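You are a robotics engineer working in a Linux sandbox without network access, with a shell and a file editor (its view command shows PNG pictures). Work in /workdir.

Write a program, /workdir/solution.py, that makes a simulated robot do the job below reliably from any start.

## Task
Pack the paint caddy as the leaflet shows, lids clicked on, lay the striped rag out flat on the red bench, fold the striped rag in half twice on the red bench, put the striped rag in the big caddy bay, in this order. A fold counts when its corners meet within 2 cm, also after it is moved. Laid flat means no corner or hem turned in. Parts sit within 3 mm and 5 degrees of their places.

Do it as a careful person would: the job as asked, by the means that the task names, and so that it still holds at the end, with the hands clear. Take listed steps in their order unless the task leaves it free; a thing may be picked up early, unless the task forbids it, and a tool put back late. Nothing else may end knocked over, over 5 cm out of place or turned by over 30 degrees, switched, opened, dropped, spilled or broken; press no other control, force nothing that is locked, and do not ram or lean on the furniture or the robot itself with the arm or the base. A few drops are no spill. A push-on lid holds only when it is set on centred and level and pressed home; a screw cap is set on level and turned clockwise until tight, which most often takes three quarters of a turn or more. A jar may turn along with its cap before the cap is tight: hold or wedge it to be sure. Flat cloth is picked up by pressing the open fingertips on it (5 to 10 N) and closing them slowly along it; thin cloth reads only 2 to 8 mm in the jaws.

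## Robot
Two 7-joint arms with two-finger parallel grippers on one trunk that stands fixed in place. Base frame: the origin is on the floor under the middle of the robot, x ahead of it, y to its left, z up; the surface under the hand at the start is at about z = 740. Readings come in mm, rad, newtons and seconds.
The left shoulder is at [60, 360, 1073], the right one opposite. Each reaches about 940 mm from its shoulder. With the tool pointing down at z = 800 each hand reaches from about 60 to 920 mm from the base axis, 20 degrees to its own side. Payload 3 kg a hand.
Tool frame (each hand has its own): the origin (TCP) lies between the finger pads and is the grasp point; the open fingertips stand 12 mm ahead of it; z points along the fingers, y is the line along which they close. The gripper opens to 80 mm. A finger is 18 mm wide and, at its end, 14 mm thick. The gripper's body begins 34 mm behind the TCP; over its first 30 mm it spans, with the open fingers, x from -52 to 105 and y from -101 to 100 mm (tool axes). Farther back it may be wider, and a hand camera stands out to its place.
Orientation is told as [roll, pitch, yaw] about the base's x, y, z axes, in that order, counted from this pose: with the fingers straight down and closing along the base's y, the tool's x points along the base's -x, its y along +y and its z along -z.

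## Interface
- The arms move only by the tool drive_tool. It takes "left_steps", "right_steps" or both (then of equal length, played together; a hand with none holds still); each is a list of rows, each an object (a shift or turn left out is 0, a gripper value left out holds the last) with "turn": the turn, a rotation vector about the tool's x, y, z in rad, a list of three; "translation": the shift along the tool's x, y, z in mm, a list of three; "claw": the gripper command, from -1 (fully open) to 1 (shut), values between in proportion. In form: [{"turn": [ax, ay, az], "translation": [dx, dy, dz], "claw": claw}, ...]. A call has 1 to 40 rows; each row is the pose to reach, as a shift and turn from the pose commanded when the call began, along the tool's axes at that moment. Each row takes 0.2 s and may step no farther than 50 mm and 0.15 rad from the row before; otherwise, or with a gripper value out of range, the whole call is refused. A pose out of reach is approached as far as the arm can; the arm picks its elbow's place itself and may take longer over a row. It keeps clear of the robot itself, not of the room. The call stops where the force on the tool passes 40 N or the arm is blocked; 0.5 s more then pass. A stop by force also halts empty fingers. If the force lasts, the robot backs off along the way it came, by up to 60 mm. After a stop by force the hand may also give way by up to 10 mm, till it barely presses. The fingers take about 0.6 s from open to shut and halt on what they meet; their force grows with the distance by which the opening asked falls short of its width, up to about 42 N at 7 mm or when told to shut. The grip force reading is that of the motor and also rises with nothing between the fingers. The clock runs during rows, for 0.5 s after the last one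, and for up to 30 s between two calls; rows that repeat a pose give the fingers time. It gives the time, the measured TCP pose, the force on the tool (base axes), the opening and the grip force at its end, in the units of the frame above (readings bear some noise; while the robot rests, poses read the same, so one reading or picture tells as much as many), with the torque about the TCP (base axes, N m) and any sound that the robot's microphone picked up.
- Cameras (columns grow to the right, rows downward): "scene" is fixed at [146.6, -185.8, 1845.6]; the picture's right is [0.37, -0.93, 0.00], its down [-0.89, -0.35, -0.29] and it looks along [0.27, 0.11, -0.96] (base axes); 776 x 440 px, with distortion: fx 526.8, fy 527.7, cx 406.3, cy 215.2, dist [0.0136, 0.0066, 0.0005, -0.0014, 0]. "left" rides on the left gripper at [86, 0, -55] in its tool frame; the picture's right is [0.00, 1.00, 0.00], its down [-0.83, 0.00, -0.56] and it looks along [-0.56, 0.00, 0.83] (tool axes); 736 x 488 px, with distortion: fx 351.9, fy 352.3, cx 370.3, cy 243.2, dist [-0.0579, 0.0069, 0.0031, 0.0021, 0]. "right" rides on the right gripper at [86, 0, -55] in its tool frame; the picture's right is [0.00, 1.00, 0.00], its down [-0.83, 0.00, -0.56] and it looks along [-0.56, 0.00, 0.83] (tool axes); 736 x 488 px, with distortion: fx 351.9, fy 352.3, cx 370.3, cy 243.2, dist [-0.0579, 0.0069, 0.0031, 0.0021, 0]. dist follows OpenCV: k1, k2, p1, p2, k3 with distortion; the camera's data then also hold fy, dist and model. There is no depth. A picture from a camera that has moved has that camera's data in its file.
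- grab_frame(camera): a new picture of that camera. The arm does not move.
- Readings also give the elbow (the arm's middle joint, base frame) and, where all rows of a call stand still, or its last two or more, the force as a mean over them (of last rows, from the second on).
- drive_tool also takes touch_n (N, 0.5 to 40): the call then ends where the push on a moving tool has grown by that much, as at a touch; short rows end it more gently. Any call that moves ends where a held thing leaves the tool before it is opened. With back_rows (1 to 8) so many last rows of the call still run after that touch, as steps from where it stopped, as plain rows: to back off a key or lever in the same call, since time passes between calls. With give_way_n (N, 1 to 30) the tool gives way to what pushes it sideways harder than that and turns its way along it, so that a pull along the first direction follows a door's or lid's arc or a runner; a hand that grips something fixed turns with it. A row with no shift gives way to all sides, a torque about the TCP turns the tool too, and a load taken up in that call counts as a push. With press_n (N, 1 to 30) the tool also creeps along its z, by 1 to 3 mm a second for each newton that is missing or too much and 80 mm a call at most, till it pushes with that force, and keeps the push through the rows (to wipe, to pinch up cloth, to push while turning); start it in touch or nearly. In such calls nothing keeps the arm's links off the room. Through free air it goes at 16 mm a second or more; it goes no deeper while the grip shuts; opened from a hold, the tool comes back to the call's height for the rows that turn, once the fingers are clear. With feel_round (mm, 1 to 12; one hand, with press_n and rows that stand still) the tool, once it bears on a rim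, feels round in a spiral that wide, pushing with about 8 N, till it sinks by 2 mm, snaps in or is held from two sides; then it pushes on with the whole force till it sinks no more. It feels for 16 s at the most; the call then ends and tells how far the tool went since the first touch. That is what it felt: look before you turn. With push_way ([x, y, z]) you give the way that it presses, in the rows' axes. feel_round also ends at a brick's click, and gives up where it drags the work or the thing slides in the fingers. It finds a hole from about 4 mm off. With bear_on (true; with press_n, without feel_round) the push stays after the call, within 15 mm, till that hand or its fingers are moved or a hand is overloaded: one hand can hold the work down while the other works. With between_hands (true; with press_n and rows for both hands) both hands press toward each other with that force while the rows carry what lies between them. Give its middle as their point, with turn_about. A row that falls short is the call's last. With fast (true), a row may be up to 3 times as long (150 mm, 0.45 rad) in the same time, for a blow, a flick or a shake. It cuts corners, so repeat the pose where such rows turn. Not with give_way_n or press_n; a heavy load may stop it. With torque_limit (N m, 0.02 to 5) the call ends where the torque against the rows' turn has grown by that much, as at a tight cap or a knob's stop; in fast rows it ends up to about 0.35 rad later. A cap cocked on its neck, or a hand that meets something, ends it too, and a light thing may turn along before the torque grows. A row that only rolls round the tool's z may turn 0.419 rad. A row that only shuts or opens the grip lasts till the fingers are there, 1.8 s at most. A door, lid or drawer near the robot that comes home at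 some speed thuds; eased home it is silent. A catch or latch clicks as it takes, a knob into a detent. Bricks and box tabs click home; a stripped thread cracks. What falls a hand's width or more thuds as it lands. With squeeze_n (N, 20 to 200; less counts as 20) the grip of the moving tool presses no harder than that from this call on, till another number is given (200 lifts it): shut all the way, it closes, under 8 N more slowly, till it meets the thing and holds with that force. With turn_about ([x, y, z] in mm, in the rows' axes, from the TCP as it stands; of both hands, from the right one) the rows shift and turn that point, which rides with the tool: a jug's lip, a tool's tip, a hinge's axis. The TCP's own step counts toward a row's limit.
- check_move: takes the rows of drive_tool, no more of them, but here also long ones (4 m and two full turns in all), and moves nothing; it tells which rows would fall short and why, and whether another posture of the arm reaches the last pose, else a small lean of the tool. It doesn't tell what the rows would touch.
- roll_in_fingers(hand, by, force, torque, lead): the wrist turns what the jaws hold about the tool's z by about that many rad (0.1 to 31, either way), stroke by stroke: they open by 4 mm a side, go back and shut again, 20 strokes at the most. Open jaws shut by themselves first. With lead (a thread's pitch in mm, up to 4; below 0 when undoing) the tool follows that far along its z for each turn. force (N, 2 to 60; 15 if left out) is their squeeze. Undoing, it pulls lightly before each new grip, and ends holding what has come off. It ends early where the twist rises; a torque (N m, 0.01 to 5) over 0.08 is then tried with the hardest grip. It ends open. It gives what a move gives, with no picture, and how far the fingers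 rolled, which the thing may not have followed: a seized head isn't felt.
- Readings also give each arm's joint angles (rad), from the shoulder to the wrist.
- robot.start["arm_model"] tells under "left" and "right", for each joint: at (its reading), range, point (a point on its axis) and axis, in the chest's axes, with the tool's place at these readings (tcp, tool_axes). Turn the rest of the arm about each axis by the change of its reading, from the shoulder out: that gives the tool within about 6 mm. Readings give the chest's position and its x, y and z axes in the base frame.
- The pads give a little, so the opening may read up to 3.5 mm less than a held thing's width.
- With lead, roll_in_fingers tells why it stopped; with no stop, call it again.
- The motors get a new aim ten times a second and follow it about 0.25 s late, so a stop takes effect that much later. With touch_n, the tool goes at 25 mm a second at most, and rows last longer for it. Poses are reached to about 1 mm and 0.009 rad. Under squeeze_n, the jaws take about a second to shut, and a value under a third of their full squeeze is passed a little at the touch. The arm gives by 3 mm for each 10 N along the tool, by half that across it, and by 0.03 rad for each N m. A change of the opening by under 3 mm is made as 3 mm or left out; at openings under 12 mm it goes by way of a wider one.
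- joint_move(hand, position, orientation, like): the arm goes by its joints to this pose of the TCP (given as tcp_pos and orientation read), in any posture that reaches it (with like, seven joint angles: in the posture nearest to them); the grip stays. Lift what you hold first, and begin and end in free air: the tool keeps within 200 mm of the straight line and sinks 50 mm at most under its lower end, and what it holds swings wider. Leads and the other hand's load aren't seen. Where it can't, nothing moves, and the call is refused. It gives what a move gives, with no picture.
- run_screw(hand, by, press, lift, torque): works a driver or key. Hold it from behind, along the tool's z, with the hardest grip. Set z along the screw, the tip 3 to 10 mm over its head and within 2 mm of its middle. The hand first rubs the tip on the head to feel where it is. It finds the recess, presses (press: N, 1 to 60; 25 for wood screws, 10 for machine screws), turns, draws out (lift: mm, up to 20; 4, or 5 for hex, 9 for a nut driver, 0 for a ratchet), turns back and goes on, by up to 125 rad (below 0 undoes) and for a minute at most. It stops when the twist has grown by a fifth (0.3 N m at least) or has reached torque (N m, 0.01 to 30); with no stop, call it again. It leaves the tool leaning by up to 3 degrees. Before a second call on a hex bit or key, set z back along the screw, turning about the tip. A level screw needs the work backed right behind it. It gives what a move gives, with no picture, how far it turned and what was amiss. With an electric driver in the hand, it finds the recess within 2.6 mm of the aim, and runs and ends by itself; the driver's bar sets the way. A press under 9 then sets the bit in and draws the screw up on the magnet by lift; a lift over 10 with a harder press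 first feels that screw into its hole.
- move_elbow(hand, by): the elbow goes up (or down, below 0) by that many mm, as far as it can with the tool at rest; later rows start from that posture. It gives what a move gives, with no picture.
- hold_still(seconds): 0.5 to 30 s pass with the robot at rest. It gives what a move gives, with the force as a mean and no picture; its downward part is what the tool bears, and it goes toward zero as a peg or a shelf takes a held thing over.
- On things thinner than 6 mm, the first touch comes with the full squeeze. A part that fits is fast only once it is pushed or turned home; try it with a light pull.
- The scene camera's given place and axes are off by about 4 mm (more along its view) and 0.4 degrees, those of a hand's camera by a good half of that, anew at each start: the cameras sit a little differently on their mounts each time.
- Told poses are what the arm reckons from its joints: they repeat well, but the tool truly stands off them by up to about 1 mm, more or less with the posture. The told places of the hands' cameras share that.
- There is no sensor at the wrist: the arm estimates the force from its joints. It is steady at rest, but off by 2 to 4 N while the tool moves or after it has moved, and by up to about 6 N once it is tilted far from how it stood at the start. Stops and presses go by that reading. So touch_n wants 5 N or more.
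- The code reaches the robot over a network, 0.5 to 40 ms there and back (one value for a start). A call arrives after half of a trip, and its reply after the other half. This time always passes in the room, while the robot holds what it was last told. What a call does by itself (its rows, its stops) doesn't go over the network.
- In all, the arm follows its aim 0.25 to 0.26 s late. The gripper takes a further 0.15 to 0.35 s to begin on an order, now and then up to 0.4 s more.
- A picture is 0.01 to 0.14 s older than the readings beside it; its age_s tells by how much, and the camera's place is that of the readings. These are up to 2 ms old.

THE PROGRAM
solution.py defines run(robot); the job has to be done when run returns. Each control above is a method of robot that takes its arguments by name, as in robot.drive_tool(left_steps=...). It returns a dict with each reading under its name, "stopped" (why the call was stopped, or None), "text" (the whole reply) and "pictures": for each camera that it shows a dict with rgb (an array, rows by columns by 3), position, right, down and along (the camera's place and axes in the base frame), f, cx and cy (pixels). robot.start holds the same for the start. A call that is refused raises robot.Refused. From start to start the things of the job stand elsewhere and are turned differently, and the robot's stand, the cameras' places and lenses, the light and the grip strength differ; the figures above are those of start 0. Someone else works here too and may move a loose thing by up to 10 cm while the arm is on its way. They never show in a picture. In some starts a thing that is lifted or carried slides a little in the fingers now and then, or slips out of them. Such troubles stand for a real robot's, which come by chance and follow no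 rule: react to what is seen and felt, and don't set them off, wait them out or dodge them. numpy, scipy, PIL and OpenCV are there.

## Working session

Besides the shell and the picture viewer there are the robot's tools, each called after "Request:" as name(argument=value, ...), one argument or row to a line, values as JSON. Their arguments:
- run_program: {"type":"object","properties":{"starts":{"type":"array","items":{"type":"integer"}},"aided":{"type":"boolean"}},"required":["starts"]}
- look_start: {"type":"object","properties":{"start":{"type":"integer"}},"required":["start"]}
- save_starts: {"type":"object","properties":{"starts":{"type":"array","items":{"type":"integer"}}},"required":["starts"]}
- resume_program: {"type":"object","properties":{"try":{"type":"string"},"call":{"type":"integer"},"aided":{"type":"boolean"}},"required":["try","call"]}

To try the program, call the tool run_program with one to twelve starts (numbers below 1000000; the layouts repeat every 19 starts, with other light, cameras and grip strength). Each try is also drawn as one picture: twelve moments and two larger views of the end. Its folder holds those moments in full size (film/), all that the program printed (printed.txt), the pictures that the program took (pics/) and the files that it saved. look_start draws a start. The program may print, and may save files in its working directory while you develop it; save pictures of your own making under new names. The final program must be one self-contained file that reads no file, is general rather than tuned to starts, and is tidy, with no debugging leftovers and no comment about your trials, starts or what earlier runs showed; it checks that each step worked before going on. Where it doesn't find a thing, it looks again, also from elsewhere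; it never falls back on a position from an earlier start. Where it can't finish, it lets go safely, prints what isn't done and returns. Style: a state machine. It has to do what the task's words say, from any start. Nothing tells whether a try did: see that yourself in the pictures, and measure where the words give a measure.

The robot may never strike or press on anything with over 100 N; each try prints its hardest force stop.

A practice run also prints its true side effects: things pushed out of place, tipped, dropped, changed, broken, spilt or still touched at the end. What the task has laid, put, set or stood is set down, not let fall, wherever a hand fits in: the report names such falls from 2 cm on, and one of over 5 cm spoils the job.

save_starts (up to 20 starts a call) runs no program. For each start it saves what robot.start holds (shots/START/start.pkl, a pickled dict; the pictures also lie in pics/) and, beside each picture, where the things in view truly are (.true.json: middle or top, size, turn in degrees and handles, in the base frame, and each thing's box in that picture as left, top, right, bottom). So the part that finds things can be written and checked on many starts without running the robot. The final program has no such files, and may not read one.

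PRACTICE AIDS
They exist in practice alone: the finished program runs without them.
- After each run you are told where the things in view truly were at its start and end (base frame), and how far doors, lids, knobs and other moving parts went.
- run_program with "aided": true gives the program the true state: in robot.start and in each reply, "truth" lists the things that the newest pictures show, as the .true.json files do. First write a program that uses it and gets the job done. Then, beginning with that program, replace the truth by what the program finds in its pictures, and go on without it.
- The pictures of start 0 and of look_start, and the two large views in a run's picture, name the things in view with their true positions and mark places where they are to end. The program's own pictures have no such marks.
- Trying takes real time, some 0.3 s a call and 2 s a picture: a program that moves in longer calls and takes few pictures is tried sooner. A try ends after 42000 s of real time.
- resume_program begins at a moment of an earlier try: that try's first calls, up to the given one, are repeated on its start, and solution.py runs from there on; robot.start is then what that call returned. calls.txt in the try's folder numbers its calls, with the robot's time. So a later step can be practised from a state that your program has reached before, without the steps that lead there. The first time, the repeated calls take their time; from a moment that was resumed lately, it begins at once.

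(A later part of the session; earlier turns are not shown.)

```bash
                pose, score = find_pattern([view], BRUSH_PATTERN, BENCH_Z + 28, site.bench, 700)
                seeds.append((score, pose[:2]))
                continue
            for xy in paint_spots(view, paint, BENCH_Z + 28, site.bench, 700):
                disc = Grid(xy, 32, 2.0).level(BENCH_Z + 28)
                if site.on_bench(xy, -5):
                    seeds.append((np.mean(view.classes_at(disc) == PAINTS[paint]), xy))
        for _, xy in sorted(seeds, key=lambda seed: -seed[0])[:2]:
            hand = min(HANDS, key=lambda h: abs(stretch(h, at(xy, BENCH_Z)) - 380))
            outward = bearing(xy - SHOULDER[hand][:2])
            views = [self.hide_packed(site.look_at(hand, at(xy, BENCH_Z + 28), 290, attitude(outward, pitch, roll)))
                     for pitch, roll in ((0.75, 0.5), (0.75, -0.5), (0.05, 0.0))]
            for view in views:
                for thing in others:
                    view.hide(thing.outline())
            thing = self.brush_as_it_lies(views, xy) if kind == "brush" else self.round_as_it_lies(views, xy)
            if thing:
                site.things[self.name] = thing
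                self.doubtful.discard(self.name)
                goal = site.goal(self.name)
                if kind == "brush" and self.in_slot(thing):
                    return State.TRIM_BRUSH
                if kind == "pot" and norm(thing.middle - goal.middle) < 4 and thing.tilt < 0.1:
                    return self.packed()
                return State.PICK
        raise Setback(f"the {title(self.name)} is not to be seen")

    def round_as_it_lies(self, views, xy):
        kind, paint = self.name
        (radius, height), ground = SIZES[kind], self.site.ground(xy)
        standing = Thing(kind, paint, at(xy, ground + height / 2))
        guesses = [standing] + [on_its_side(kind, paint, at(xy, ground + radius), k * math.pi / 4) for k in range(8)]
        if kind == "pot":
            guesses.append(standing.moved(np.zeros(3), [math.pi, 0, 0]))
        likeness = Likeness(views, standing, 85, 2.5)
        thing, _ = max((likeness.fit(guess, shifts(12, *np.eye(3)) + turns(0.3, *np.eye(3)), 3) for guess in guesses),
                       key=lambda fit: fit[1])
        likeness = Likeness(views, thing, 56, 1.2)
        thing, _ = likeness.fit(thing, shifts(3, *np.eye(3)) + turns(0.08, *np.eye(3)), 3)
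        if likeness.quality(thing) < 0.55:
            return None
        axis = thing.axes[:, 2] * (-1 if kind == "lid" and thing.axes[2, 2] < 0 else 1)
        tilt = math.acos(np.clip(axis[2], -1, 1))
        resting = round(tilt / (math.pi / 2)) * math.pi / 2
        tilt = resting if abs(tilt - resting) < 0.15 else tilt
        return Thing(kind, paint, thing.middle, turned(UP * bearing(axis)) @ turned([0, tilt, 0]))

    @staticmethod
    def brush_as_it_lies(views, xy):
        def score(change):
            trial = thing.moved(change[:3], change[3:])
            return sum(weight * table[view.classes_at(trial.middle + np.column_stack(
                [points, np.full(len(points), 6.0)]) @ trial.axes.T)].mean()
                       for view in views for points, table, weight in BRUSH_PATTERN)

        (pose, _), z = max(((find_pattern(views, BRUSH_PATTERN, z + 6, xy, 60), z)
                            for z in BENCH_Z + np.arange(8, 90, 12)), key=lambda found: found[0][1])
        thing = Thing("brush", None, at(pose, z), turned(UP * pose[2]))
        change, top = climb(score, np.zeros(6), shifts(6, *np.eye(3)) + turns(0.12, UP, thing.axes[:, 1]), 4)
        whole = len(views) * sum(weight for _, _, weight in BRUSH_PATTERN)
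        return thing.moved(change[:3], change[3:]) if top > 0.45 * whole else None

    def in_slot(self, brush):
        goal = self.site.goal(brush.name)
        off = (brush.middle - goal.middle) @ goal.axes
        return abs(off[1]) < 9 and abs(off[2]) < 6 and brush.axes[:, 0] @ goal.axes[:, 0] > 0.985

    # -- planning grips

    def leans_at_goal(self, name):
        """The leans of the right hand with which it can put a thing in its place."""
        goal = self.site.goal(name)
        place = goal.middle + goal.axes @ GRIP_POINT[name[0]]
        leans = [lean for lean in LEANS if all(
            in_reach("right", place + UP * rise, attitude(self.site.caddy[2], lean)) for rise in (0, 40, 90))]
        return [lean for lean in leans if abs(lean - leans[0]) < 0.11]

    def best_grip(self, hand, thing, leans, spare=0.0):
        """The clearest pose in which a hand can take a thing, leaning by one of these angles."""
        points = self.site.obstacles(thing.name)
        points = np.vstack([points[np.linalg.norm((points - thing.middle)[:, :2], axis=1) < 260], np.zeros(3)])
        opening, best, top = OPEN_WIDTH[thing.kind], None, -np.inf
        spins = (0.0,) if thing.kind == "brush" else np.arange(32) * math.pi / 16
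        for lean in leans:
            for spin in spins:
                axes = thing.axes @ attitude(spin, lean)
                place = thing.middle + thing.axes @ (GRIP_POINT[thing.kind] * (abs(lean) < 1))
                rise = self.site.ground(thing.middle) + 2 - lowest_of_hand(place, axes, opening)
                if thing.middle[2] > self.site.ground(thing.middle) and rise > 0:
                    place = place + UP * rise
                if axes[2, 2] > -0.45 or rise > 9 and thing.middle[2] > self.site.ground(thing.middle):
                    continue
                if not (in_reach(hand, place, axes, spare) and in_reach(hand, place + 90 * UP, axes)):
                    continue
                room = clearance(place, axes, opening, points)
                merit = min(room, 12) - 30 * abs(lean) - 3 * abs(angles(hand, place, axes)[0][0])
                merit -= 8 * sum(h == hand and norm(p - place) < 25 and norm(turn_between(a, axes)) < 0.4
                                 for h, p, a in self.tried)
                if merit > top and (room > 0 or thing.tilt < 0.7 or abs(lean) > 1):
                    best, top = (place, axes), merit
        return best

    def plan(self, thing):
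        """Which hand takes a thing and how, and whether it can go straight to its place from there."""
        failures = sum(hand == "right" and norm(place - thing.middle) < 45 for hand, place, _ in self.tried)
        nearer = sorted(HANDS, key=lambda hand: stretch(hand, thing.middle))
        if thing.tilt < 0.7 and thing.middle[1] < 260 and (failures < 2 or nearer[0] == "right"):
            grip = self.best_grip("right", thing, self.leans_at_goal(thing.name), 15)
            if grip:
                return "right", grip, True
        reverse = Thing(thing.kind, thing.paint, thing.middle - 44 * thing.axes[:, 0], thing.axes @ turned(UP * math.pi))
        ways = [(thing, LEANS), (thing, (-0.55, -0.65)), (thing, (-1.57, -1.3, -1.1, -2.1, -2.5, -2.6))]
        for shape, leans in [(thing, LEANS), (reverse, LEANS)] if thing.kind == "brush" else ways:
            for hand in nearer:
                grip = self.best_grip(hand, shape, leans)
                if grip and (grip[1][2, 2] < -0.9 or self.arms.allows(hand, self.site.way(hand, *grip))):
                    return hand, grip, False
        raise Setback(f"the {title(thing.name)} is out of reach")

    # -- taking and carrying

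    def pick(self):
        site, arms, name = self.site, self.arms, self.name
        kind = name[0]
        for _ in range(5):
            thing = site.things[name]
            hand, (place, axes), direct = self.plan(thing)
            rise = thing.outline()[:, 2].max() + 16 + TIP - place[2] + (45 if kind == "brush" else 0)
            self.tried.append((hand, place, axes))
            site.go(hand, place + UP * rise, axes, opening=OPEN_WIDTH[kind])
            seen = self.see_again(hand, thing)
            if seen is None:
                self.tried.pop()
                self.look_around(hand, thing)
                continue
            site.things[name] = seen
            turn = seen.axes @ thing.axes.T
            place, axes = seen.middle + turn @ (place - thing.middle), turn @ axes
            arms.move(hand, at(place, seen.outline()[:, 2].max() + 4 + TIP), axes)
            if arms.move(hand, place, touch_n=9) and arms.place(hand)[2] > place[2] + 4:
                raise Setback(f"the fingers met something on their way to the {title(name)}")
            if not self.between_fingers(hand, seen):
                self.look_around(hand, seen)
                continue
            arms.jaws([hand], [GRIP_WIDTH[kind] + 4, max(GRIP_WIDTH[kind] - 10, 0)])
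            self.hand, self.load = hand, seen.held(*arms.pose(hand))
            self.load.middle[1] -= (self.load.middle + self.load.axes @ GRIP_POINT[kind])[1]
            self.check_grip()
            self.tried.pop()
            del site.things[name]
            return {"pot": State.SEAT_POT, "lid": State.FIT_LID, "brush": State.LAY_BRUSH}[kind] if direct else State.SET_DOWN
        raise Setback(f"the {title(name)} was not where it had been seen")

    def see_again(self, hand, thing):
        """The thing as a close picture shows it, if it still lies about where it did."""
        view = self.site.look(hand)
        if thing.kind == "brush":
            z, yaw = thing.middle[2], bearing(thing.axes[:, 0])
            pose, score = match_pattern([view], BRUSH_PATTERN, z + 6, thing.middle, 12,
                                        yaw + np.radians(np.arange(-5, 5.1, 0.5)), 1.0)
            if thing.tilt > 0.06:
                return thing if score > 0.2 else None
            pose, _, agreement = fit_edges(view, pose, BRUSH_EDGES + [0, 0, z, 0, 0])
            seen = Thing("brush", None, at(pose, z), turned(UP * pose[2]))
            return seen if score > 0.45 and agreement > 0.6 and norm(seen.middle - thing.middle) < 11 else None
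        likeness = Likeness([view], thing, 62, 1.6)
        seen, _ = likeness.fit(thing, shifts(4, *LEVEL), 2)
        seen, agreement = seen.snapped(view, shifts(1, *LEVEL))
        sure = likeness.quality(seen) > 0.45 and agreement > 0.35
        return seen if sure and norm(seen.middle - thing.middle) < 14 else None

    def between_fingers(self, hand, thing):
        view = self.site.look(hand)
        if thing.kind == "brush":
            handle = thing.middle + np.outer(np.linspace(-70, -10, 12), thing.axes[:, 0]) + 5 * UP
            ferrule = view.classes_at(thing.middle + np.outer([29, 32, 35], thing.axes[:, 0]) + 7 * UP)
            return (view.classes_at(handle) == RED).mean() > 0.4 or (ferrule == WHITE).any() or fit_edges(
                view, np.array([*thing.middle[:2], bearing(thing.axes[:, 0])]),
                BRUSH_EDGES + [0, 0, thing.middle[2], 0, 0])[1][1] > 10
        seen, agreement = thing.snapped(view, shifts(1, *LEVEL))
        return agreement > 0.3 and norm(seen.middle - thing.middle) < 4.5

    def look_around(self, hand, thing):
        """Rise and look for a thing that is no longer where it was."""
        outward = bearing(thing.middle - SHOULDER[hand])
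        view = self.site.look_at(hand, thing.middle + at(40 * heading(outward), 0), 370, attitude(outward, 0.2))
        seen = self.spot(self.hide_packed(view), thing.name, thing.middle, 150)
        if seen is None:
            raise Setback(f"the {title(thing.name)} is no longer where it was")
        self.site.things[thing.name] = seen

    def holding(self):
        return self.load is not None and -5 < self.arms.width(self.hand) - GRIP_WIDTH[self.load.kind] < 5

    def check_grip(self):
        if not self.holding():
            raise Setback(f"the {title(self.name)} is not in the fingers")

    def see_load(self, view):
        """Note from a picture how a pot or lid sits in the fingers; it may have slid."""
        self.check_grip()
        place, axes = self.arms.pose(self.hand)
        thing = self.load.carried(place, axes)
        if thing.kind == "brush":
            return thing
        freedoms = shifts(1, *axes.T) + turns(0.02, axes[:, 1])
        seen, agreement = thing.snapped(view, freedoms)
        if agreement < 0.7:
            steps = shifts(4, axes[:, 0], axes[:, 2], view.axes[2]) + turns(0.1, axes[:, 1])
            rough, _ = Likeness([view], thing, 62, 1.5).fit(thing, steps, 3)
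            guesses = [rough] + [thing.moved(*np.split(sign * 1.5 * step, 2)) for step in steps for sign in (-1, 1)]
            seen, agreement = max([(seen, agreement)] + [guess.snapped(view, freedoms) for guess in guesses],
                                  key=lambda fit: fit[1])
        level, level_agreement = thing.snapped(view, shifts(1, *LEVEL))
        if level_agreement > agreement - 0.08:
            seen, agreement = level, level_agreement
        if agreement > 0.45:
            self.load = seen.held(place, axes)
        return self.load.carried(place, axes)

    def release(self, rise):
        place = self.arms.aim[self.hand][0]
        self.arms.jaws([self.hand], [min(self.arms.width(self.hand) + (8 if self.name[0] == "brush" else 20), JAW)])
        self.load = None
        self.arms.move(self.hand, place + UP * rise)

    def resting_poses(self):
        """Free places on the bench, the best first, where the held thing can be put for its next grip."""
        site, hand, load = self.site, self.hand, self.load
        grid, kind = site.grid, load.kind
        free = site.bare.copy()
        if hand == "left":
            seen = site.look("right").classes_at(grid.level(BENCH_Z))
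            in_sight = ndimage.distance_transform_edt(ndimage.binary_closing(np.isin(seen, BARE))) * grid.cell
        else:
            in_sight = np.zeros(free.shape)
        for thing in site.things.values():
            free[tuple(np.round((thing.outline()[:, :2] - grid.origin) / grid.cell).astype(int).T)] = False
        room = ndimage.distance_transform_edt(free & (site.beside_caddy(grid.xy) > 6)) * grid.cell
        spans = {h: stretch(h, grid.level(BENCH_Z + 20)) for h in HANDS}
        need = 125 if kind == "brush" else 42
        merit = np.minimum(room, need + 35) + 0.4 * np.minimum(in_sight, 40) - 0.05 * abs(spans["right"] - 450)
        for _, place, _ in self.tried:
            merit -= 30 * (np.linalg.norm(grid.xy - place[:2], axis=2) < 50)
        merit[(room < need) | (spans[hand] > WRIST_FAR + 30) | (site.beside_leaflet(grid.xy) < 110)] = -np.inf
        upright = load.axes[2, 2] < -0.7
        while merit.max() > -np.inf:
            xy = grid.xy[np.unravel_index(merit.argmax(), merit.shape)]
            merit[np.linalg.norm(grid.xy - xy, axis=2) < 25] = -np.inf
            for yaw in (0.0, -0.6, 0.6, -1.2, 1.2, -1.8, 1.8, -2.4, 2.4, 3.1):
                if upright:
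                    height = BRUSH_THICK if kind == "brush" else SIZES[kind][1]
                    place, axes = tool_for(load, at(xy, BENCH_Z + height / 2), yaw)
                else:
                    axis = unit(at(attitude(yaw) @ load.axes[:, 2], 0))
                    place, axes = tool_for(load, at(xy, BENCH_Z + SIZES[kind][0]), yaw, axis)
                if not (in_reach(hand, place, axes, 10) and in_reach(hand, place + 90 * UP, axes)
                        and clearance(place, axes, OPEN_WIDTH[kind], site.obstacles()) > 6):
                    continue
                thing = load.carried(place, axes)
                if upright:
                    if xy[1] < 250 and self.best_grip("right", thing, self.leans_at_goal(thing.name), 25):
                        yield place, axes
                    if kind != "brush":
                        break
                elif any(stretch(h, thing.middle) < 520 and thing.axes[:2, 2] @ unit(xy - SHOULDER[h][:2]) > 0.85
                         and self.best_grip(h, thing, (-0.55,), 25) for h in HANDS):
                    yield place, axes

    def set_down(self):
        """Put the held thing on the bench, where it can be gripped as its place in the caddy needs."""
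        site, arms, hand = self.site, self.arms, self.hand
        for place, axes in self.resting_poses():
            self.tried.append((hand, place, axes))
            aim = self.load.carried(place, axes)
            site.go(hand, place + 22 * UP, axes, self.load)
            self.see_load(site.look(hand))
            place, axes = tool_for(self.load, aim.middle, bearing(axes[:, 1]) - math.pi / 2, aim.axes[:, 2])
            if norm(turn_between(axes, arms.aim[hand][1])) > 0.03:
                arms.move(hand, place + 15 * UP, axes)
            touched = arms.move(hand, at(arms.aim[hand][0], place[2] - 12), touch_n=6)
            if touched and arms.place(hand)[2] < place[2] + 5:
                self.tried.pop()
                site.things[self.name] = aim
                self.release(aim.outline()[:, 2].max() + 15 + TIP - arms.place(hand)[2])
                return State.PICK
            raise Setback(f"the {title(self.name)} did not come to rest on the bench")
        raise Setback(f"there is no room to set the {title(self.name)} down")

    # -- putting things in their places

    def bring_over(self, rise, offset=(0, 0)):
        """Hold the thing this high over its place, as a close picture shows both; gives the pose that seats it."""
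        site, arms = self.site, self.arms

        def seat():
            goal = site.goal(self.name)
            skew = bearing(FINGERS_DOWN @ self.load.axes[:, 0]) if self.name[0] == "brush" else 0.0
            return tool_for(self.load, goal.middle + goal.axes @ at(offset, 0), site.caddy[2] - skew)

        for _ in range(4):
            place, axes = seat()
            if norm((place - arms.aim["right"][0])[:2]) > 8:
                site.go("right", place + UP * rise, axes, self.load)
            else:
                arms.travel({"right": [(at(arms.aim["right"][0], place[2] + rise), axes), (place + UP * rise, axes)]})
            view = site.look("right")
            if site.confirm_caddy(view, self.see_load(view)):
                return seat()
            self.find_caddy_again()
        raise Setback("the caddy is not where it had been seen")

    def find_caddy_again(self):
        site = self.site
        place = at(placed(site.caddy, (-20, -40)), BENCH_Z + 330)
        place[0] = np.clip(place[0], 430, 620)
        self.arms.travel({"right": self.arms.route("right", place, self.arms.aim["right"][1], BENCH_Z + 170)})
        view = site.look("right")
        pose, score = find_pattern([view], CADDY_PATTERN, CADDY_TOP, site.caddy, 160)
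        if score < 0.4:
            raise Setback("the caddy is not to be seen")
        site.caddy = fit_edges(view, pose, CADDY_EDGES)[0]

    def lower(self, place, axes, start, touch):
        """Line up over a pose and go down till something is felt; tells how far above the pose that was."""
        arms = self.arms
        for height in (start + 2, start):
            here, aim = arms.place("right"), arms.aim["right"][0]
            if height > start or norm((place - here)[:2]) > 0.7:
                arms.move("right", at(aim + place - here, place[2] + height), axes)
        arms.move("right", at(arms.aim["right"][0], place[2] - 8), touch_n=touch)
        self.check_grip()
        return arms.place("right")[2] - place[2]

    def seat_pot(self):
        for offset in SPIRAL:
            place, axes = self.bring_over(44, offset)
            if self.lower(place, axes, 35, 8) < 6:
                self.release(60)
                if not self.is_in_place(self.site.look("right"), self.name):
                    self.doubtful.add(self.name)
                    raise Setback(f"the {title(self.name)} does not show in its hole")
                return self.packed()
        raise Setback(f"the {title(self.name)} does not go into its hole")

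    def fit_lid(self):
        arms = self.arms
        arms.heard = ""
        for offset in SPIRAL:
            place, axes = self.bring_over(24, offset)
            above = self.lower(place, axes, 16, 6)
            if above < -6:
                raise Setback(f"there is no pot under the {title(self.name)}")
            for force in (16, 30) if above < 6.5 else ():
                if not self.clicked():
                    arms.jaws(["right"], [None] * 3, press_n=force)
            if self.clicked():
                state = self.packed()
                self.release(40)
                return state
        raise Setback(f"the {title(self.name)} does not click on")

    def clicked(self):
        return "snap" in self.arms.heard or "click" in self.arms.heard

    def lay_brush(self):
        """The fingers are wider than the slot, so they let go with their tips at its rim."""
        place, axes = self.bring_over(38)
        rim = CADDY_TOP + 0.5 - lowest_of_hand(place, axes, GRIP_WIDTH["brush"])
        self.lower(place + UP * (rim + 8), axes, 2, 6)
        self.release(50)
        return State.TRIM_BRUSH

    def trim_brush(self):
        """Measure how the brush lies in its slot, and slide it to its place under a fingertip."""
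        site, arms = self.site, self.arms
        site.things.pop(self.name, None)
        self.doubtful.add(self.name)
        for _ in range(6):
            goal = site.goal(self.name)
            view = site.look_at("right", goal.middle + goal.axes @ (25, 15, 0), 270, attitude(site.caddy[2], 0.5))
            if not site.confirm_caddy(view):
                self.find_caddy_again()
                continue
            pose, score = match_pattern([view], BRUSH_PATTERN, goal.middle[2] + 6, goal.middle, 36,
                                        site.caddy[2] + np.radians(np.arange(-8, 8.1, 0.5)), 1.0)
            pose, _, agreement = fit_edges(view, pose, BRUSH_EDGES + [0, 0, goal.middle[2], 0, 0])
            off, skew = within(site.caddy, pose[:2]) - SLOT_MIDDLE, wrap(pose[2] - site.caddy[2])
            if score < 0.6 or agreement < 0.4 or abs(off[1]) > 9:
                raise Setback("the brush does not lie in its slot")
            if norm(off) < 1.9 and abs(skew) < math.radians(2.5):
                return self.packed()
            lengthwise = abs(off[0]) > max(abs(off[1]), 40 * abs(skew))
            spot = 42.0 if lengthwise or abs(off[1] + 42 * skew) > 0.6 * abs(off[1] - 68 * skew) else -68.0
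            shift = goal.axes @ ((-off[0], 0, 0) if lengthwise else (0, -off[1] - spot * skew, 0))
            axes = attitude(site.caddy[2], self.leans_at_goal(("lid", "green" if spot < 0 else "yellow"))[0])
            place = at(placed(pose, (spot, 0)), CADDY_TOP) - TIP * axes[:, 2]
            site.go("right", place + 14 * UP, axes, opening=0)
            arms.move("right", place - 8 * UP, touch_n=5)
            arms.move("right", arms.aim["right"][0] + shift + 0.4 * unit(shift), speed=10, press_n=5)
            arms.move("right", arms.aim["right"][0] + 50 * UP)
        raise Setback("the brush does not come to its place")

    def is_in_place(self, view, name):
        goal = self.site.goal(name)
        seen, agreement = goal.snapped(view, shifts(1, *LEVEL), CADDY_TOP + 2)
        return agreement > 0.35 and norm(seen.middle - goal.middle) < 3.5

    def packed(self):
        self.site.packed.add(self.name)
        self.site.things.pop(self.name, None)
        self.doubtful.discard(self.name)
        self.tried.clear()
        return State.CHOOSE

    def check_caddy(self):
        site = self.site
        view = site.look_at("right", at(placed(site.caddy, (30, -60)), CADDY_TOP), 340, attitude(site.caddy[2], 0.45))
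        if not site.confirm_caddy(view):
            raise Setback("the caddy has moved")
        amiss = {("lid", paint) for paint in PAINTS if not self.is_in_place(view, ("lid", paint))}
        if amiss:
            raise Setback("not seen in place: " + ", ".join(map(title, amiss)))
        return State.READ_RAG

    def recover(self):
        """After a setback: put down what is still held, else rise clear and look at everything anew."""
        if self.holding():
            self.arms.move(self.hand, self.arms.aim[self.hand][0] + 25 * UP)
            return State.SET_DOWN
        if self.load is not None:
            self.doubtful.add(self.name)
            self.load = None
        self.site.retreat()
        return State.SURVEY
E
cat >> parts/30_cell.py <<'E'

    def retreat(self):
        """Lift both hands clear, and bring an arm whose elbow has swung out back to an easy posture."""
        arms = self.arms
        for hand in sorted(HANDS, key=lambda h: -arms.place(h)[2]):
            place, axes = arms.aim[hand]
            try:
                if place[2] < BENCH_Z + 170:
                    arms.move(hand, at(place, BENCH_Z + 170))
                cramped = abs(arms.reading[hand + "_joint angles"][2]) > 1.0
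            except Setback:
                cramped = arms.place(hand)[2] > BENCH_Z + 120
            if cramped:
                arms.unwind(hand, *PARKING[hand])
E
cat > parts/90_main.py <<'E'


def run(robot):
    site = Workplace(robot)
    packer = Packer(site)
    steps = {State.SURVEY: packer.survey, State.CHOOSE: packer.choose, State.SEARCH: packer.search,
             State.PICK: packer.pick, State.SET_DOWN: packer.set_down, State.SEAT_POT: packer.seat_pot,
             State.FIT_LID: packer.fit_lid, State.LAY_BRUSH: packer.lay_brush, State.TRIM_BRUSH: packer.trim_brush,
             State.CHECK_CADDY: packer.check_caddy, State.RECOVER: packer.recover,
             State.READ_RAG: lambda: rag_experiment(site)}
    state, setbacks = State.SURVEY, 0
    while state is not State.DONE and setbacks < 8:
        print("==", state.name, packer.name)
        try:
            state = steps[state]()
        except (Setback, robot.Refused) as trouble:
            print(f"SETBACK {state.name}: {trouble}")
            setbacks += 1
            state = State.RECOVER
E
cat > dev/tail.py <<'E'

_run = run
def run(robot):
    spy = Spy(robot)
    try: _run(spy)
    except Exception:
        import traceback; print('CRASH', traceback.format_exc())
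    print('real', round(_tm.time() - spy.t0)); print(' ' * 3000)
E
cat > dev/e3.py <<'E'
def rag_experiment(site):
    site.calibrate_camera('left'); print('MOUNTS', site.mounts)
    site.overview(0)
    return State.DONE
E
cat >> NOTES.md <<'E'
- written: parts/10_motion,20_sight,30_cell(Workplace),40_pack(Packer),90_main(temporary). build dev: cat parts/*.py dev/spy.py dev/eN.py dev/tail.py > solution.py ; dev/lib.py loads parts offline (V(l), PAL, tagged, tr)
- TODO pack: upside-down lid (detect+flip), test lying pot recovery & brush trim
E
cat parts/*.py dev/spy.py dev/e3.py dev/tail.py > solution.py
python3 - <<'E'
import sys; sys.path.insert(0,'/workdir/dev')
from lib import *
class R: pass
for d in sorted(glob.glob('/workdir/runs/004*')):
    T=tagged(d); r=R(); r.start=T[0][1]; site=Workplace(r); P=Packer(site)
    site.overview=lambda n:[V(T[0][1]),V(T[1][1])]; site.mounts['right']=np.zeros(6)
    t=time.time(); P.survey(); l=T[1][1]
    print(d[-7:],'t',round(time.time()-t,1),site.bench,tr(l,'red bench')['top'],site.leaflet,tr(l,'leaflet')['centre'],tr(l,'leaflet')['yaw'],P.doubtful,len(site.clutter),site.clutter.mean(0))
    print('   err',[round(norm(t.middle-tr(l,{'pot':f'{n[1]} sample pot','lid':f'{n[1]} pot lid','brush':'sash brush'}[n[0]])['centre']),1) for n,t in site.things.items()])
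    o=[]
    for n,th in list(site.things.items()):
        t=time.time(); hand,(p,a),direct=P.plan(th); w=site.way(hand,p+UP*40,a); s=f'{n[0][0]}{(n[1] or " ")[0]}:{hand[0]}{angles(hand,p,a)[0][:2]}'
        if not direct:
            P.hand,P.load,P.name=hand,th.held(p,a),n; del site.things[n]; site.look=lambda h:V(T[1][1]); s+=str(next(P.resting_poses())[0].round())
        else: del site.things[n]
        o.append(s+f' {time.time()-t:.1f}s')
    print('  ',*o)
E
```

```text
start19 t 1.7 [560. -90.   0.] [570.0, -75.0, 740.0] [ 680.   -310.      0.03] [774.0, -325.0, 873.0] -88.0 set() 406 [543.41  48.47 781.06]
   err [1.0, 1.3, 2.4, 1.5, 2.4, 2.4, 2.1, 2.6, 0.8]
   pg:l[0. 0.][ 304. -100.  787.] 0.1s pb:r[0. 0.] 0.0s py:r[-0.  0.] 0.0s po:l[0. 0.][472. 192. 787.] 0.1s lg:r[0.  0.3] 0.0s lb:r[0.98 0.  ] 0.0s ly:l[-0.39  0.2 ][320.  76. 756.] 0.1s lo:r[0. 0.] 0.0s b :r[2.92 0.  ] 0.0s
start21 t 1.9 [620.  25.   0.] [620.0, 25.0, 740.0] [ 704.   -243.     -0.14] [796.0, -240.0, 873.0] -98.0 {('pot', 'yellow')} 697 [748.15 -48.71 777.79]
   err [0.2, 0.3, 0.3, 0.9, 1.2, 1.3, 0.7, 0.5]
   pg:l[-0.  0.][440. 124. 787.] 0.1s pb:l[0. 0.][440. 124. 787.] 0.1s po:l[0. 0.][440. 124. 787.] 0.1s lg:l[-0.   0.2][440. 124. 756.] 0.1s lb:r[-0.  0.] 0.0s ly:l[0. 0.][440. 124. 754.] 0.1s lo:r[-0.  0.] 0.0s b :r[-0.39  0.  ] 0.0sTraceback (most recent call last):
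  File "<stdin>", line 7, in <module>
  File "/workdir/parts/40_pack.py", line 94, in survey
    raise Setback("the bench, the caddy or the leaflet is not to be seen")
lib.Setback: the bench, the caddy or the leaflet is not to be seen
```

```bash
cd /workdir && ls -la . parts dev runs && wc -l parts/*.py
```

```text
.:
total 116
drwxr-xr-x  9 agent agent  4096 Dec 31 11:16 .
drwxr-xr-x 22 root  root   4096 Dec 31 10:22 ..
drwxr-xr-x  2 agent agent  4096 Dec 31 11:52 dev
drwxr-xr-x  2 agent agent  4096 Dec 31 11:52 parts
drwxr-xr-x  2 agent agent  4096 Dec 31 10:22 pics
drwxr-xr-x 11 agent agent  4096 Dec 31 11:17 runs
drwxr-xr-x 21 agent agent  4096 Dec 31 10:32 shots
-rw-r--r--  1 agent agent 77697 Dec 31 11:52 solution.py
drwxr-xr-x  3 agent agent  4096 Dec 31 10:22 start0
drwxr-xr-x  2 agent agent  4096 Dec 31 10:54 view

dev:
total 68
drwxr-xr-x 2 agent agent 4096 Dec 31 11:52 .
drwxr-xr-x 9 agent agent 4096 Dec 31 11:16 ..
-rw-r--r-- 1 agent agent 1949 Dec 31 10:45 base0.py
-rw-r--r-- 1 agent agent 1659 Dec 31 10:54 cam.py
-rw-r--r-- 1 agent agent 1920 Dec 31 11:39 colstat.py
-rw-r--r-- 1 agent agent  826 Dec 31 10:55 e1.py
-rw-r--r-- 1 agent agent 6294 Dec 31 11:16 e2.py
-rw-r--r-- 1 agent agent  133 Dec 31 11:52 e3.py
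-rw-r--r-- 1 agent agent 3679 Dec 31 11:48 evalsight.py
-rwxr-xr-x 1 agent agent  232 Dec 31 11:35 lg.sh
-rw-r--r-- 1 agent agent  523 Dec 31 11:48 lib.py
-rw-r--r-- 1 agent agent  837 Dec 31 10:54 mont.py
-rw-r--r-- 1 agent agent 1334 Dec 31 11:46 rl.py
-rw-r--r-- 1 agent agent 1735 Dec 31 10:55 spy.py
-rw-r--r-- 1 agent agent  668 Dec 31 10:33 summ.py
-rw-r--r-- 1 agent agent  220 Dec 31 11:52 tail.py

parts:
total 96
drwxr-xr-x 2 agent agent  4096 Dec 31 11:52 .
drwxr-xr-x 9 agent agent  4096 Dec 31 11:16 ..
-rw-r--r-- 1 agent agent  9009 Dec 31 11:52 10_motion.py
-rw-r--r-- 1 agent agent 24728 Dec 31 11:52 20_sight.py
-rw-r--r-- 1 agent agent 11179 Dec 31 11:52 30_cell.py
-rw-r--r-- 1 agent agent 29810 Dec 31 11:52 40_pack.py
-rw-r--r-- 1 agent agent   883 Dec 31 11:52 90_main.py

runs:
total 44
drwxr-xr-x 11 agent agent 4096 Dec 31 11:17 .
drwxr-xr-x  9 agent agent 4096 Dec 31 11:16 ..
drwxr-xr-x  4 agent agent 4096 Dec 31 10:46 002_start0
drwxr-xr-x  4 agent agent 4096 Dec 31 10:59 003_start0
drwxr-xr-x  4 agent agent 4096 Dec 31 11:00 003_start19
drwxr-xr-x  4 agent agent 4096 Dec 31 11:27 004_start19
drwxr-xr-x  4 agent agent 4096 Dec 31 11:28 004_start21
drwxr-xr-x  4 agent agent 4096 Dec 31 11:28 004_start28
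drwxr-xr-x  4 agent agent 4096 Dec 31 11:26 004_start31
drwxr-xr-x  4 agent agent 4096 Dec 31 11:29 004_start34
drwxr-xr-x  4 agent agent 4096 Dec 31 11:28 004_start35
  210 parts/10_motion.py
  511 parts/20_sight.py
  213 parts/30_cell.py
  565 parts/40_pack.py
   19 parts/90_main.py
 1518 total
```

```bash
cd /workdir && cat parts/10_motion.py
```

```text
import enum
import math

import cv2
import numpy as np
from scipy import ndimage
from scipy.optimize import least_squares
from scipy.spatial.transform import Rotation

HANDS = ("left", "right")
OTHER = {"left": "right", "right": "left"}
SIDE = {"left": 1.0, "right": -1.0}
UP = np.array([0.0, 0.0, 1.0])
FINGERS_DOWN = np.diag([-1.0, 1.0, -1.0])
TIP = 12.0
JAW = 80.0
SHOULDER = {hand: np.array([60.0, 360.0 * SIDE[hand], 1073.0]) for hand in HANDS}
WRIST_NEAR, WRIST_FAR = 235.0, 700.0


class Setback(Exception):
    """A step did not work as it should."""


def attitude(yaw=0.0, pitch=0.0, roll=0.0):
    """Tool axes (as columns) for an orientation in the robot's convention."""
    return Rotation.from_euler("xyz", [roll, pitch, yaw]).as_matrix() @ FINGERS_DOWN


def turned(vector):
    return Rotation.from_rotvec(vector).as_matrix()


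def turn_between(a, b):
    """Rotation vector, in the axes of a, that takes the axes a to the axes b."""
    return Rotation.from_matrix(a.T @ b).as_rotvec()


def wrap(angle, period=2 * math.pi):
    return (angle + period / 2) % period - period / 2


def heading(angle):
    return np.array([math.cos(angle), math.sin(angle)])


def bearing(vector):
    return math.atan2(vector[1], vector[0])


def norm(vector):
    return float(np.linalg.norm(vector))


def unit(vector):
    return np.asarray(vector, float) / max(norm(vector), 1e-9)


def at(xy, z):
    return np.array([xy[0], xy[1], z], float)


def stretch(hand, place, axes=FINGERS_DOWN):
    """Distance from the shoulder to the wrist with the tool at this pose."""
    arm = np.asarray(place, float) - 207 * axes[:, 2] - SHOULDER[hand]
    along = arm @ axes[:, 2]
    return np.hypot(along, np.sqrt(np.maximum((arm * arm).sum(axis=-1) - along ** 2, 0)) - 88)


def angles(hand, place, axes):
    """Yaw, pitch and roll of a pose, the yaw wound as the wrist can take it, and the wrist's twist."""
    roll, pitch, yaw = Rotation.from_matrix(axes @ FINGERS_DOWN).as_euler("xyz")
    outward = bearing(place - 207 * axes[:, 2] - SHOULDER[hand])
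    twist = wrap(SIDE[hand] * (yaw - outward) + 0.785)
    return np.array([outward + SIDE[hand] * (twist - 0.785), pitch, roll]), twist


def in_reach(hand, place, axes, spare=0.0):
    return (WRIST_NEAR <= stretch(hand, place, axes) <= WRIST_FAR - spare
            and abs(angles(hand, place, axes)[1]) < 2.7)


def clearance(place, axes, opening, points):
    """How far the hand at this pose stays from points that stand on the bench."""
    x, y, z = ((points - place) @ axes).T
    y, half = abs(y), opening / 2
    parts = [(-10, 10, half, half + 16, TIP), (-11, 11, half, half + 28, -15),
             (-52, 40, -1e3, 101, -34), (40, 108, -1e3, 30, -34), (-85, 85, -1e3, 85, -100)]
    return min(np.max([x0 - x, x - x1, y0 - y, y - y1, 2 * (z - front)], axis=0).min()
               for x0, x1, y0, y1, front in parts)


def lowest_of_hand(place, axes, opening):
    corners = [(x, y * side, z) for side in (-1, 1) for x, y, z in (
        (-9, opening / 2 + 14, TIP), (9, opening / 2 + 14, TIP), (-52, 101, -34), (40, 101, -34), (105, 30, -34))]
    return float((place + np.array(corners) @ axes.T)[:, 2].min())


class Arms:
    """Moves the hands through poses given in the base frame."""

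    def __init__(self, robot):
        self.robot = robot
        self.reading = robot.start
        self.aim = {hand: self.pose(hand) for hand in HANDS}
        self.heard = ""

    def pose(self, hand):
        roll, pitch, yaw = self.reading[hand + "_orientation"]
        return np.array(self.reading[hand + "_tcp_pos"], float), attitude(yaw, pitch, roll)

    def place(self, hand):
        return self.pose(hand)[0]

    def width(self, hand):
        return float(self.reading[hand + "_gripper_width"])

    def force(self, hand):
        return np.array(self.reading[hand + "_contact_force"], float)

    def _steps(self, hand, poses):
        origin, axes = self.aim[hand]
        steps = []
        for place, facing, opening in poses:
            step = {"translation": (axes.T @ (place - origin)).tolist(), "turn": turn_between(axes, facing).tolist()}
            if opening is not None:
                step["claw"] = float(np.clip(1 - 2 * opening / JAW, -1, 1))
            steps.append(step)
        return steps

    def allows(self, hand, route):
        steps = self._steps(hand, [(place, axes, None) for place, axes in route])
        return "short" not in self.robot.check_move(**{hand + "_steps": steps})["text"]

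    def play(self, rows, **options):
        """Play rows of (place, axes, opening or None) for each hand; true if a wanted touch ended them."""
        for first in range(0, len(next(iter(rows.values()))), 40):
            part = {hand: poses[first:first + 40] for hand, poses in rows.items()}
            steps = {hand + "_steps": self._steps(hand, poses) for hand, poses in part.items()}
            self.reading = self.robot.drive_tool(**steps, **options)
            stopped, text = self.reading["stopped"], self.reading["text"]
            self.heard += "".join(line for line in text.splitlines() if line.startswith("heard"))
            missed = 0.0
            for hand, poses in part.items():
                (place, facing, _), (here, axes) = poses[-1], self.pose(hand)
                off = max(norm(here - place), 125 * norm(turn_between(axes, facing)))
                self.aim[hand] = (here, axes) if stopped or off > 5 or "press_n" in options else (place, facing)
                missed = max(missed, off)
            if stopped and "touch_n" in options and "as much as was asked" in text:
                return True
            if stopped:
                raise Setback(f"the move was stopped ({stopped})")
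            if "out of reach" in text and missed > 6:
                raise Setback("a hand fell short of its aim")
        return False

    def unwind(self, hand, place, axes):
        """Go to a pose in free air by the joints, ending with the elbow up."""
        (yaw, pitch, roll), twist = angles(hand, place, axes)
        like = [-SIDE[hand] * bearing(place - SHOULDER[hand]), -0.1, 0.0, 2.2, 0.0, 1.0 + pitch, twist - 0.785]
        self.reading = self.robot.joint_move(hand=hand, position=place.tolist(), like=[float(q) for q in like],
                                             orientation=[float(roll), float(pitch), float(wrap(yaw))])
        self.aim[hand] = self.pose(hand)

    def route(self, hand, place, axes, height):
        """Poses that lead up to a height, across, round the shoulder if need be, and down to a pose."""
        start, facing = self.aim[hand]
        first, last = at(start, max(start[2], height)), at(place, max(place[2], height))
        before, after = angles(hand, first, facing)[0], angles(hand, last, axes)[0]
        route = [(first, facing)]
        for share in np.arange(1, 6) / 6:
            via, turn = first + share * (last - first), attitude(*(before + share * (after - before)))
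            while stretch(hand, via, turn) < WRIST_NEAR + 10:
                via = via + 5 * unit(at(via - SHOULDER[hand], 0))
            route.append((via, turn))
        return route + [(last, axes), (np.asarray(place, float), axes)]

    def travel(self, routes, speed=240.0, spin=0.7, opening=None, **options):
        """Take hands along routes of (place, axes) together, easing in and out."""
        legs = {}
        for hand, route in routes.items():
            poses = [self.aim[hand]] + [(np.asarray(p, float), a) for p, a in route]
            times = [max(norm(b[0] - a[0]) / speed, norm(turn_between(a[1], b[1])) / spin, 1e-6)
                     for a, b in zip(poses, poses[1:])]
            legs[hand] = poses, np.concatenate([[0.0], np.cumsum(times)])
        needed = max(times[-1] for _, times in legs.values()) / 0.2
        count = 1
        while True:
            index = np.arange(count)
            pace = np.minimum(1.0, (np.minimum(index, index[::-1]) + 1) * 0.4)
            if pace.sum() >= needed:
                break
            count += 1
        rows = {}
        for hand, (poses, times) in legs.items():
            rows[hand] = []
            gap = opening.get(hand) if isinstance(opening, dict) else opening
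            for t in np.cumsum(pace) / pace.sum() * times[-1]:
                k = int(np.clip(np.searchsorted(times, t) - 1, 0, len(poses) - 2))
                share = (t - times[k]) / (times[k + 1] - times[k])
                (p, a), (q, b) = poses[k], poses[k + 1]
                rows[hand].append((p + share * (q - p), a @ turned(share * turn_between(a, b)), gap))
        return self.play(rows, **options)

    def move(self, hand, place, axes=None, **options):
        return self.travel({hand: [(place, self.aim[hand][1] if axes is None else axes)]}, **options)

    def jaws(self, hands, openings, **options):
        """Step the fingers through these openings with the hands at rest."""
        return self.play({hand: [(*self.aim[hand], gap) for gap in openings] for hand in hands}, **options)
```

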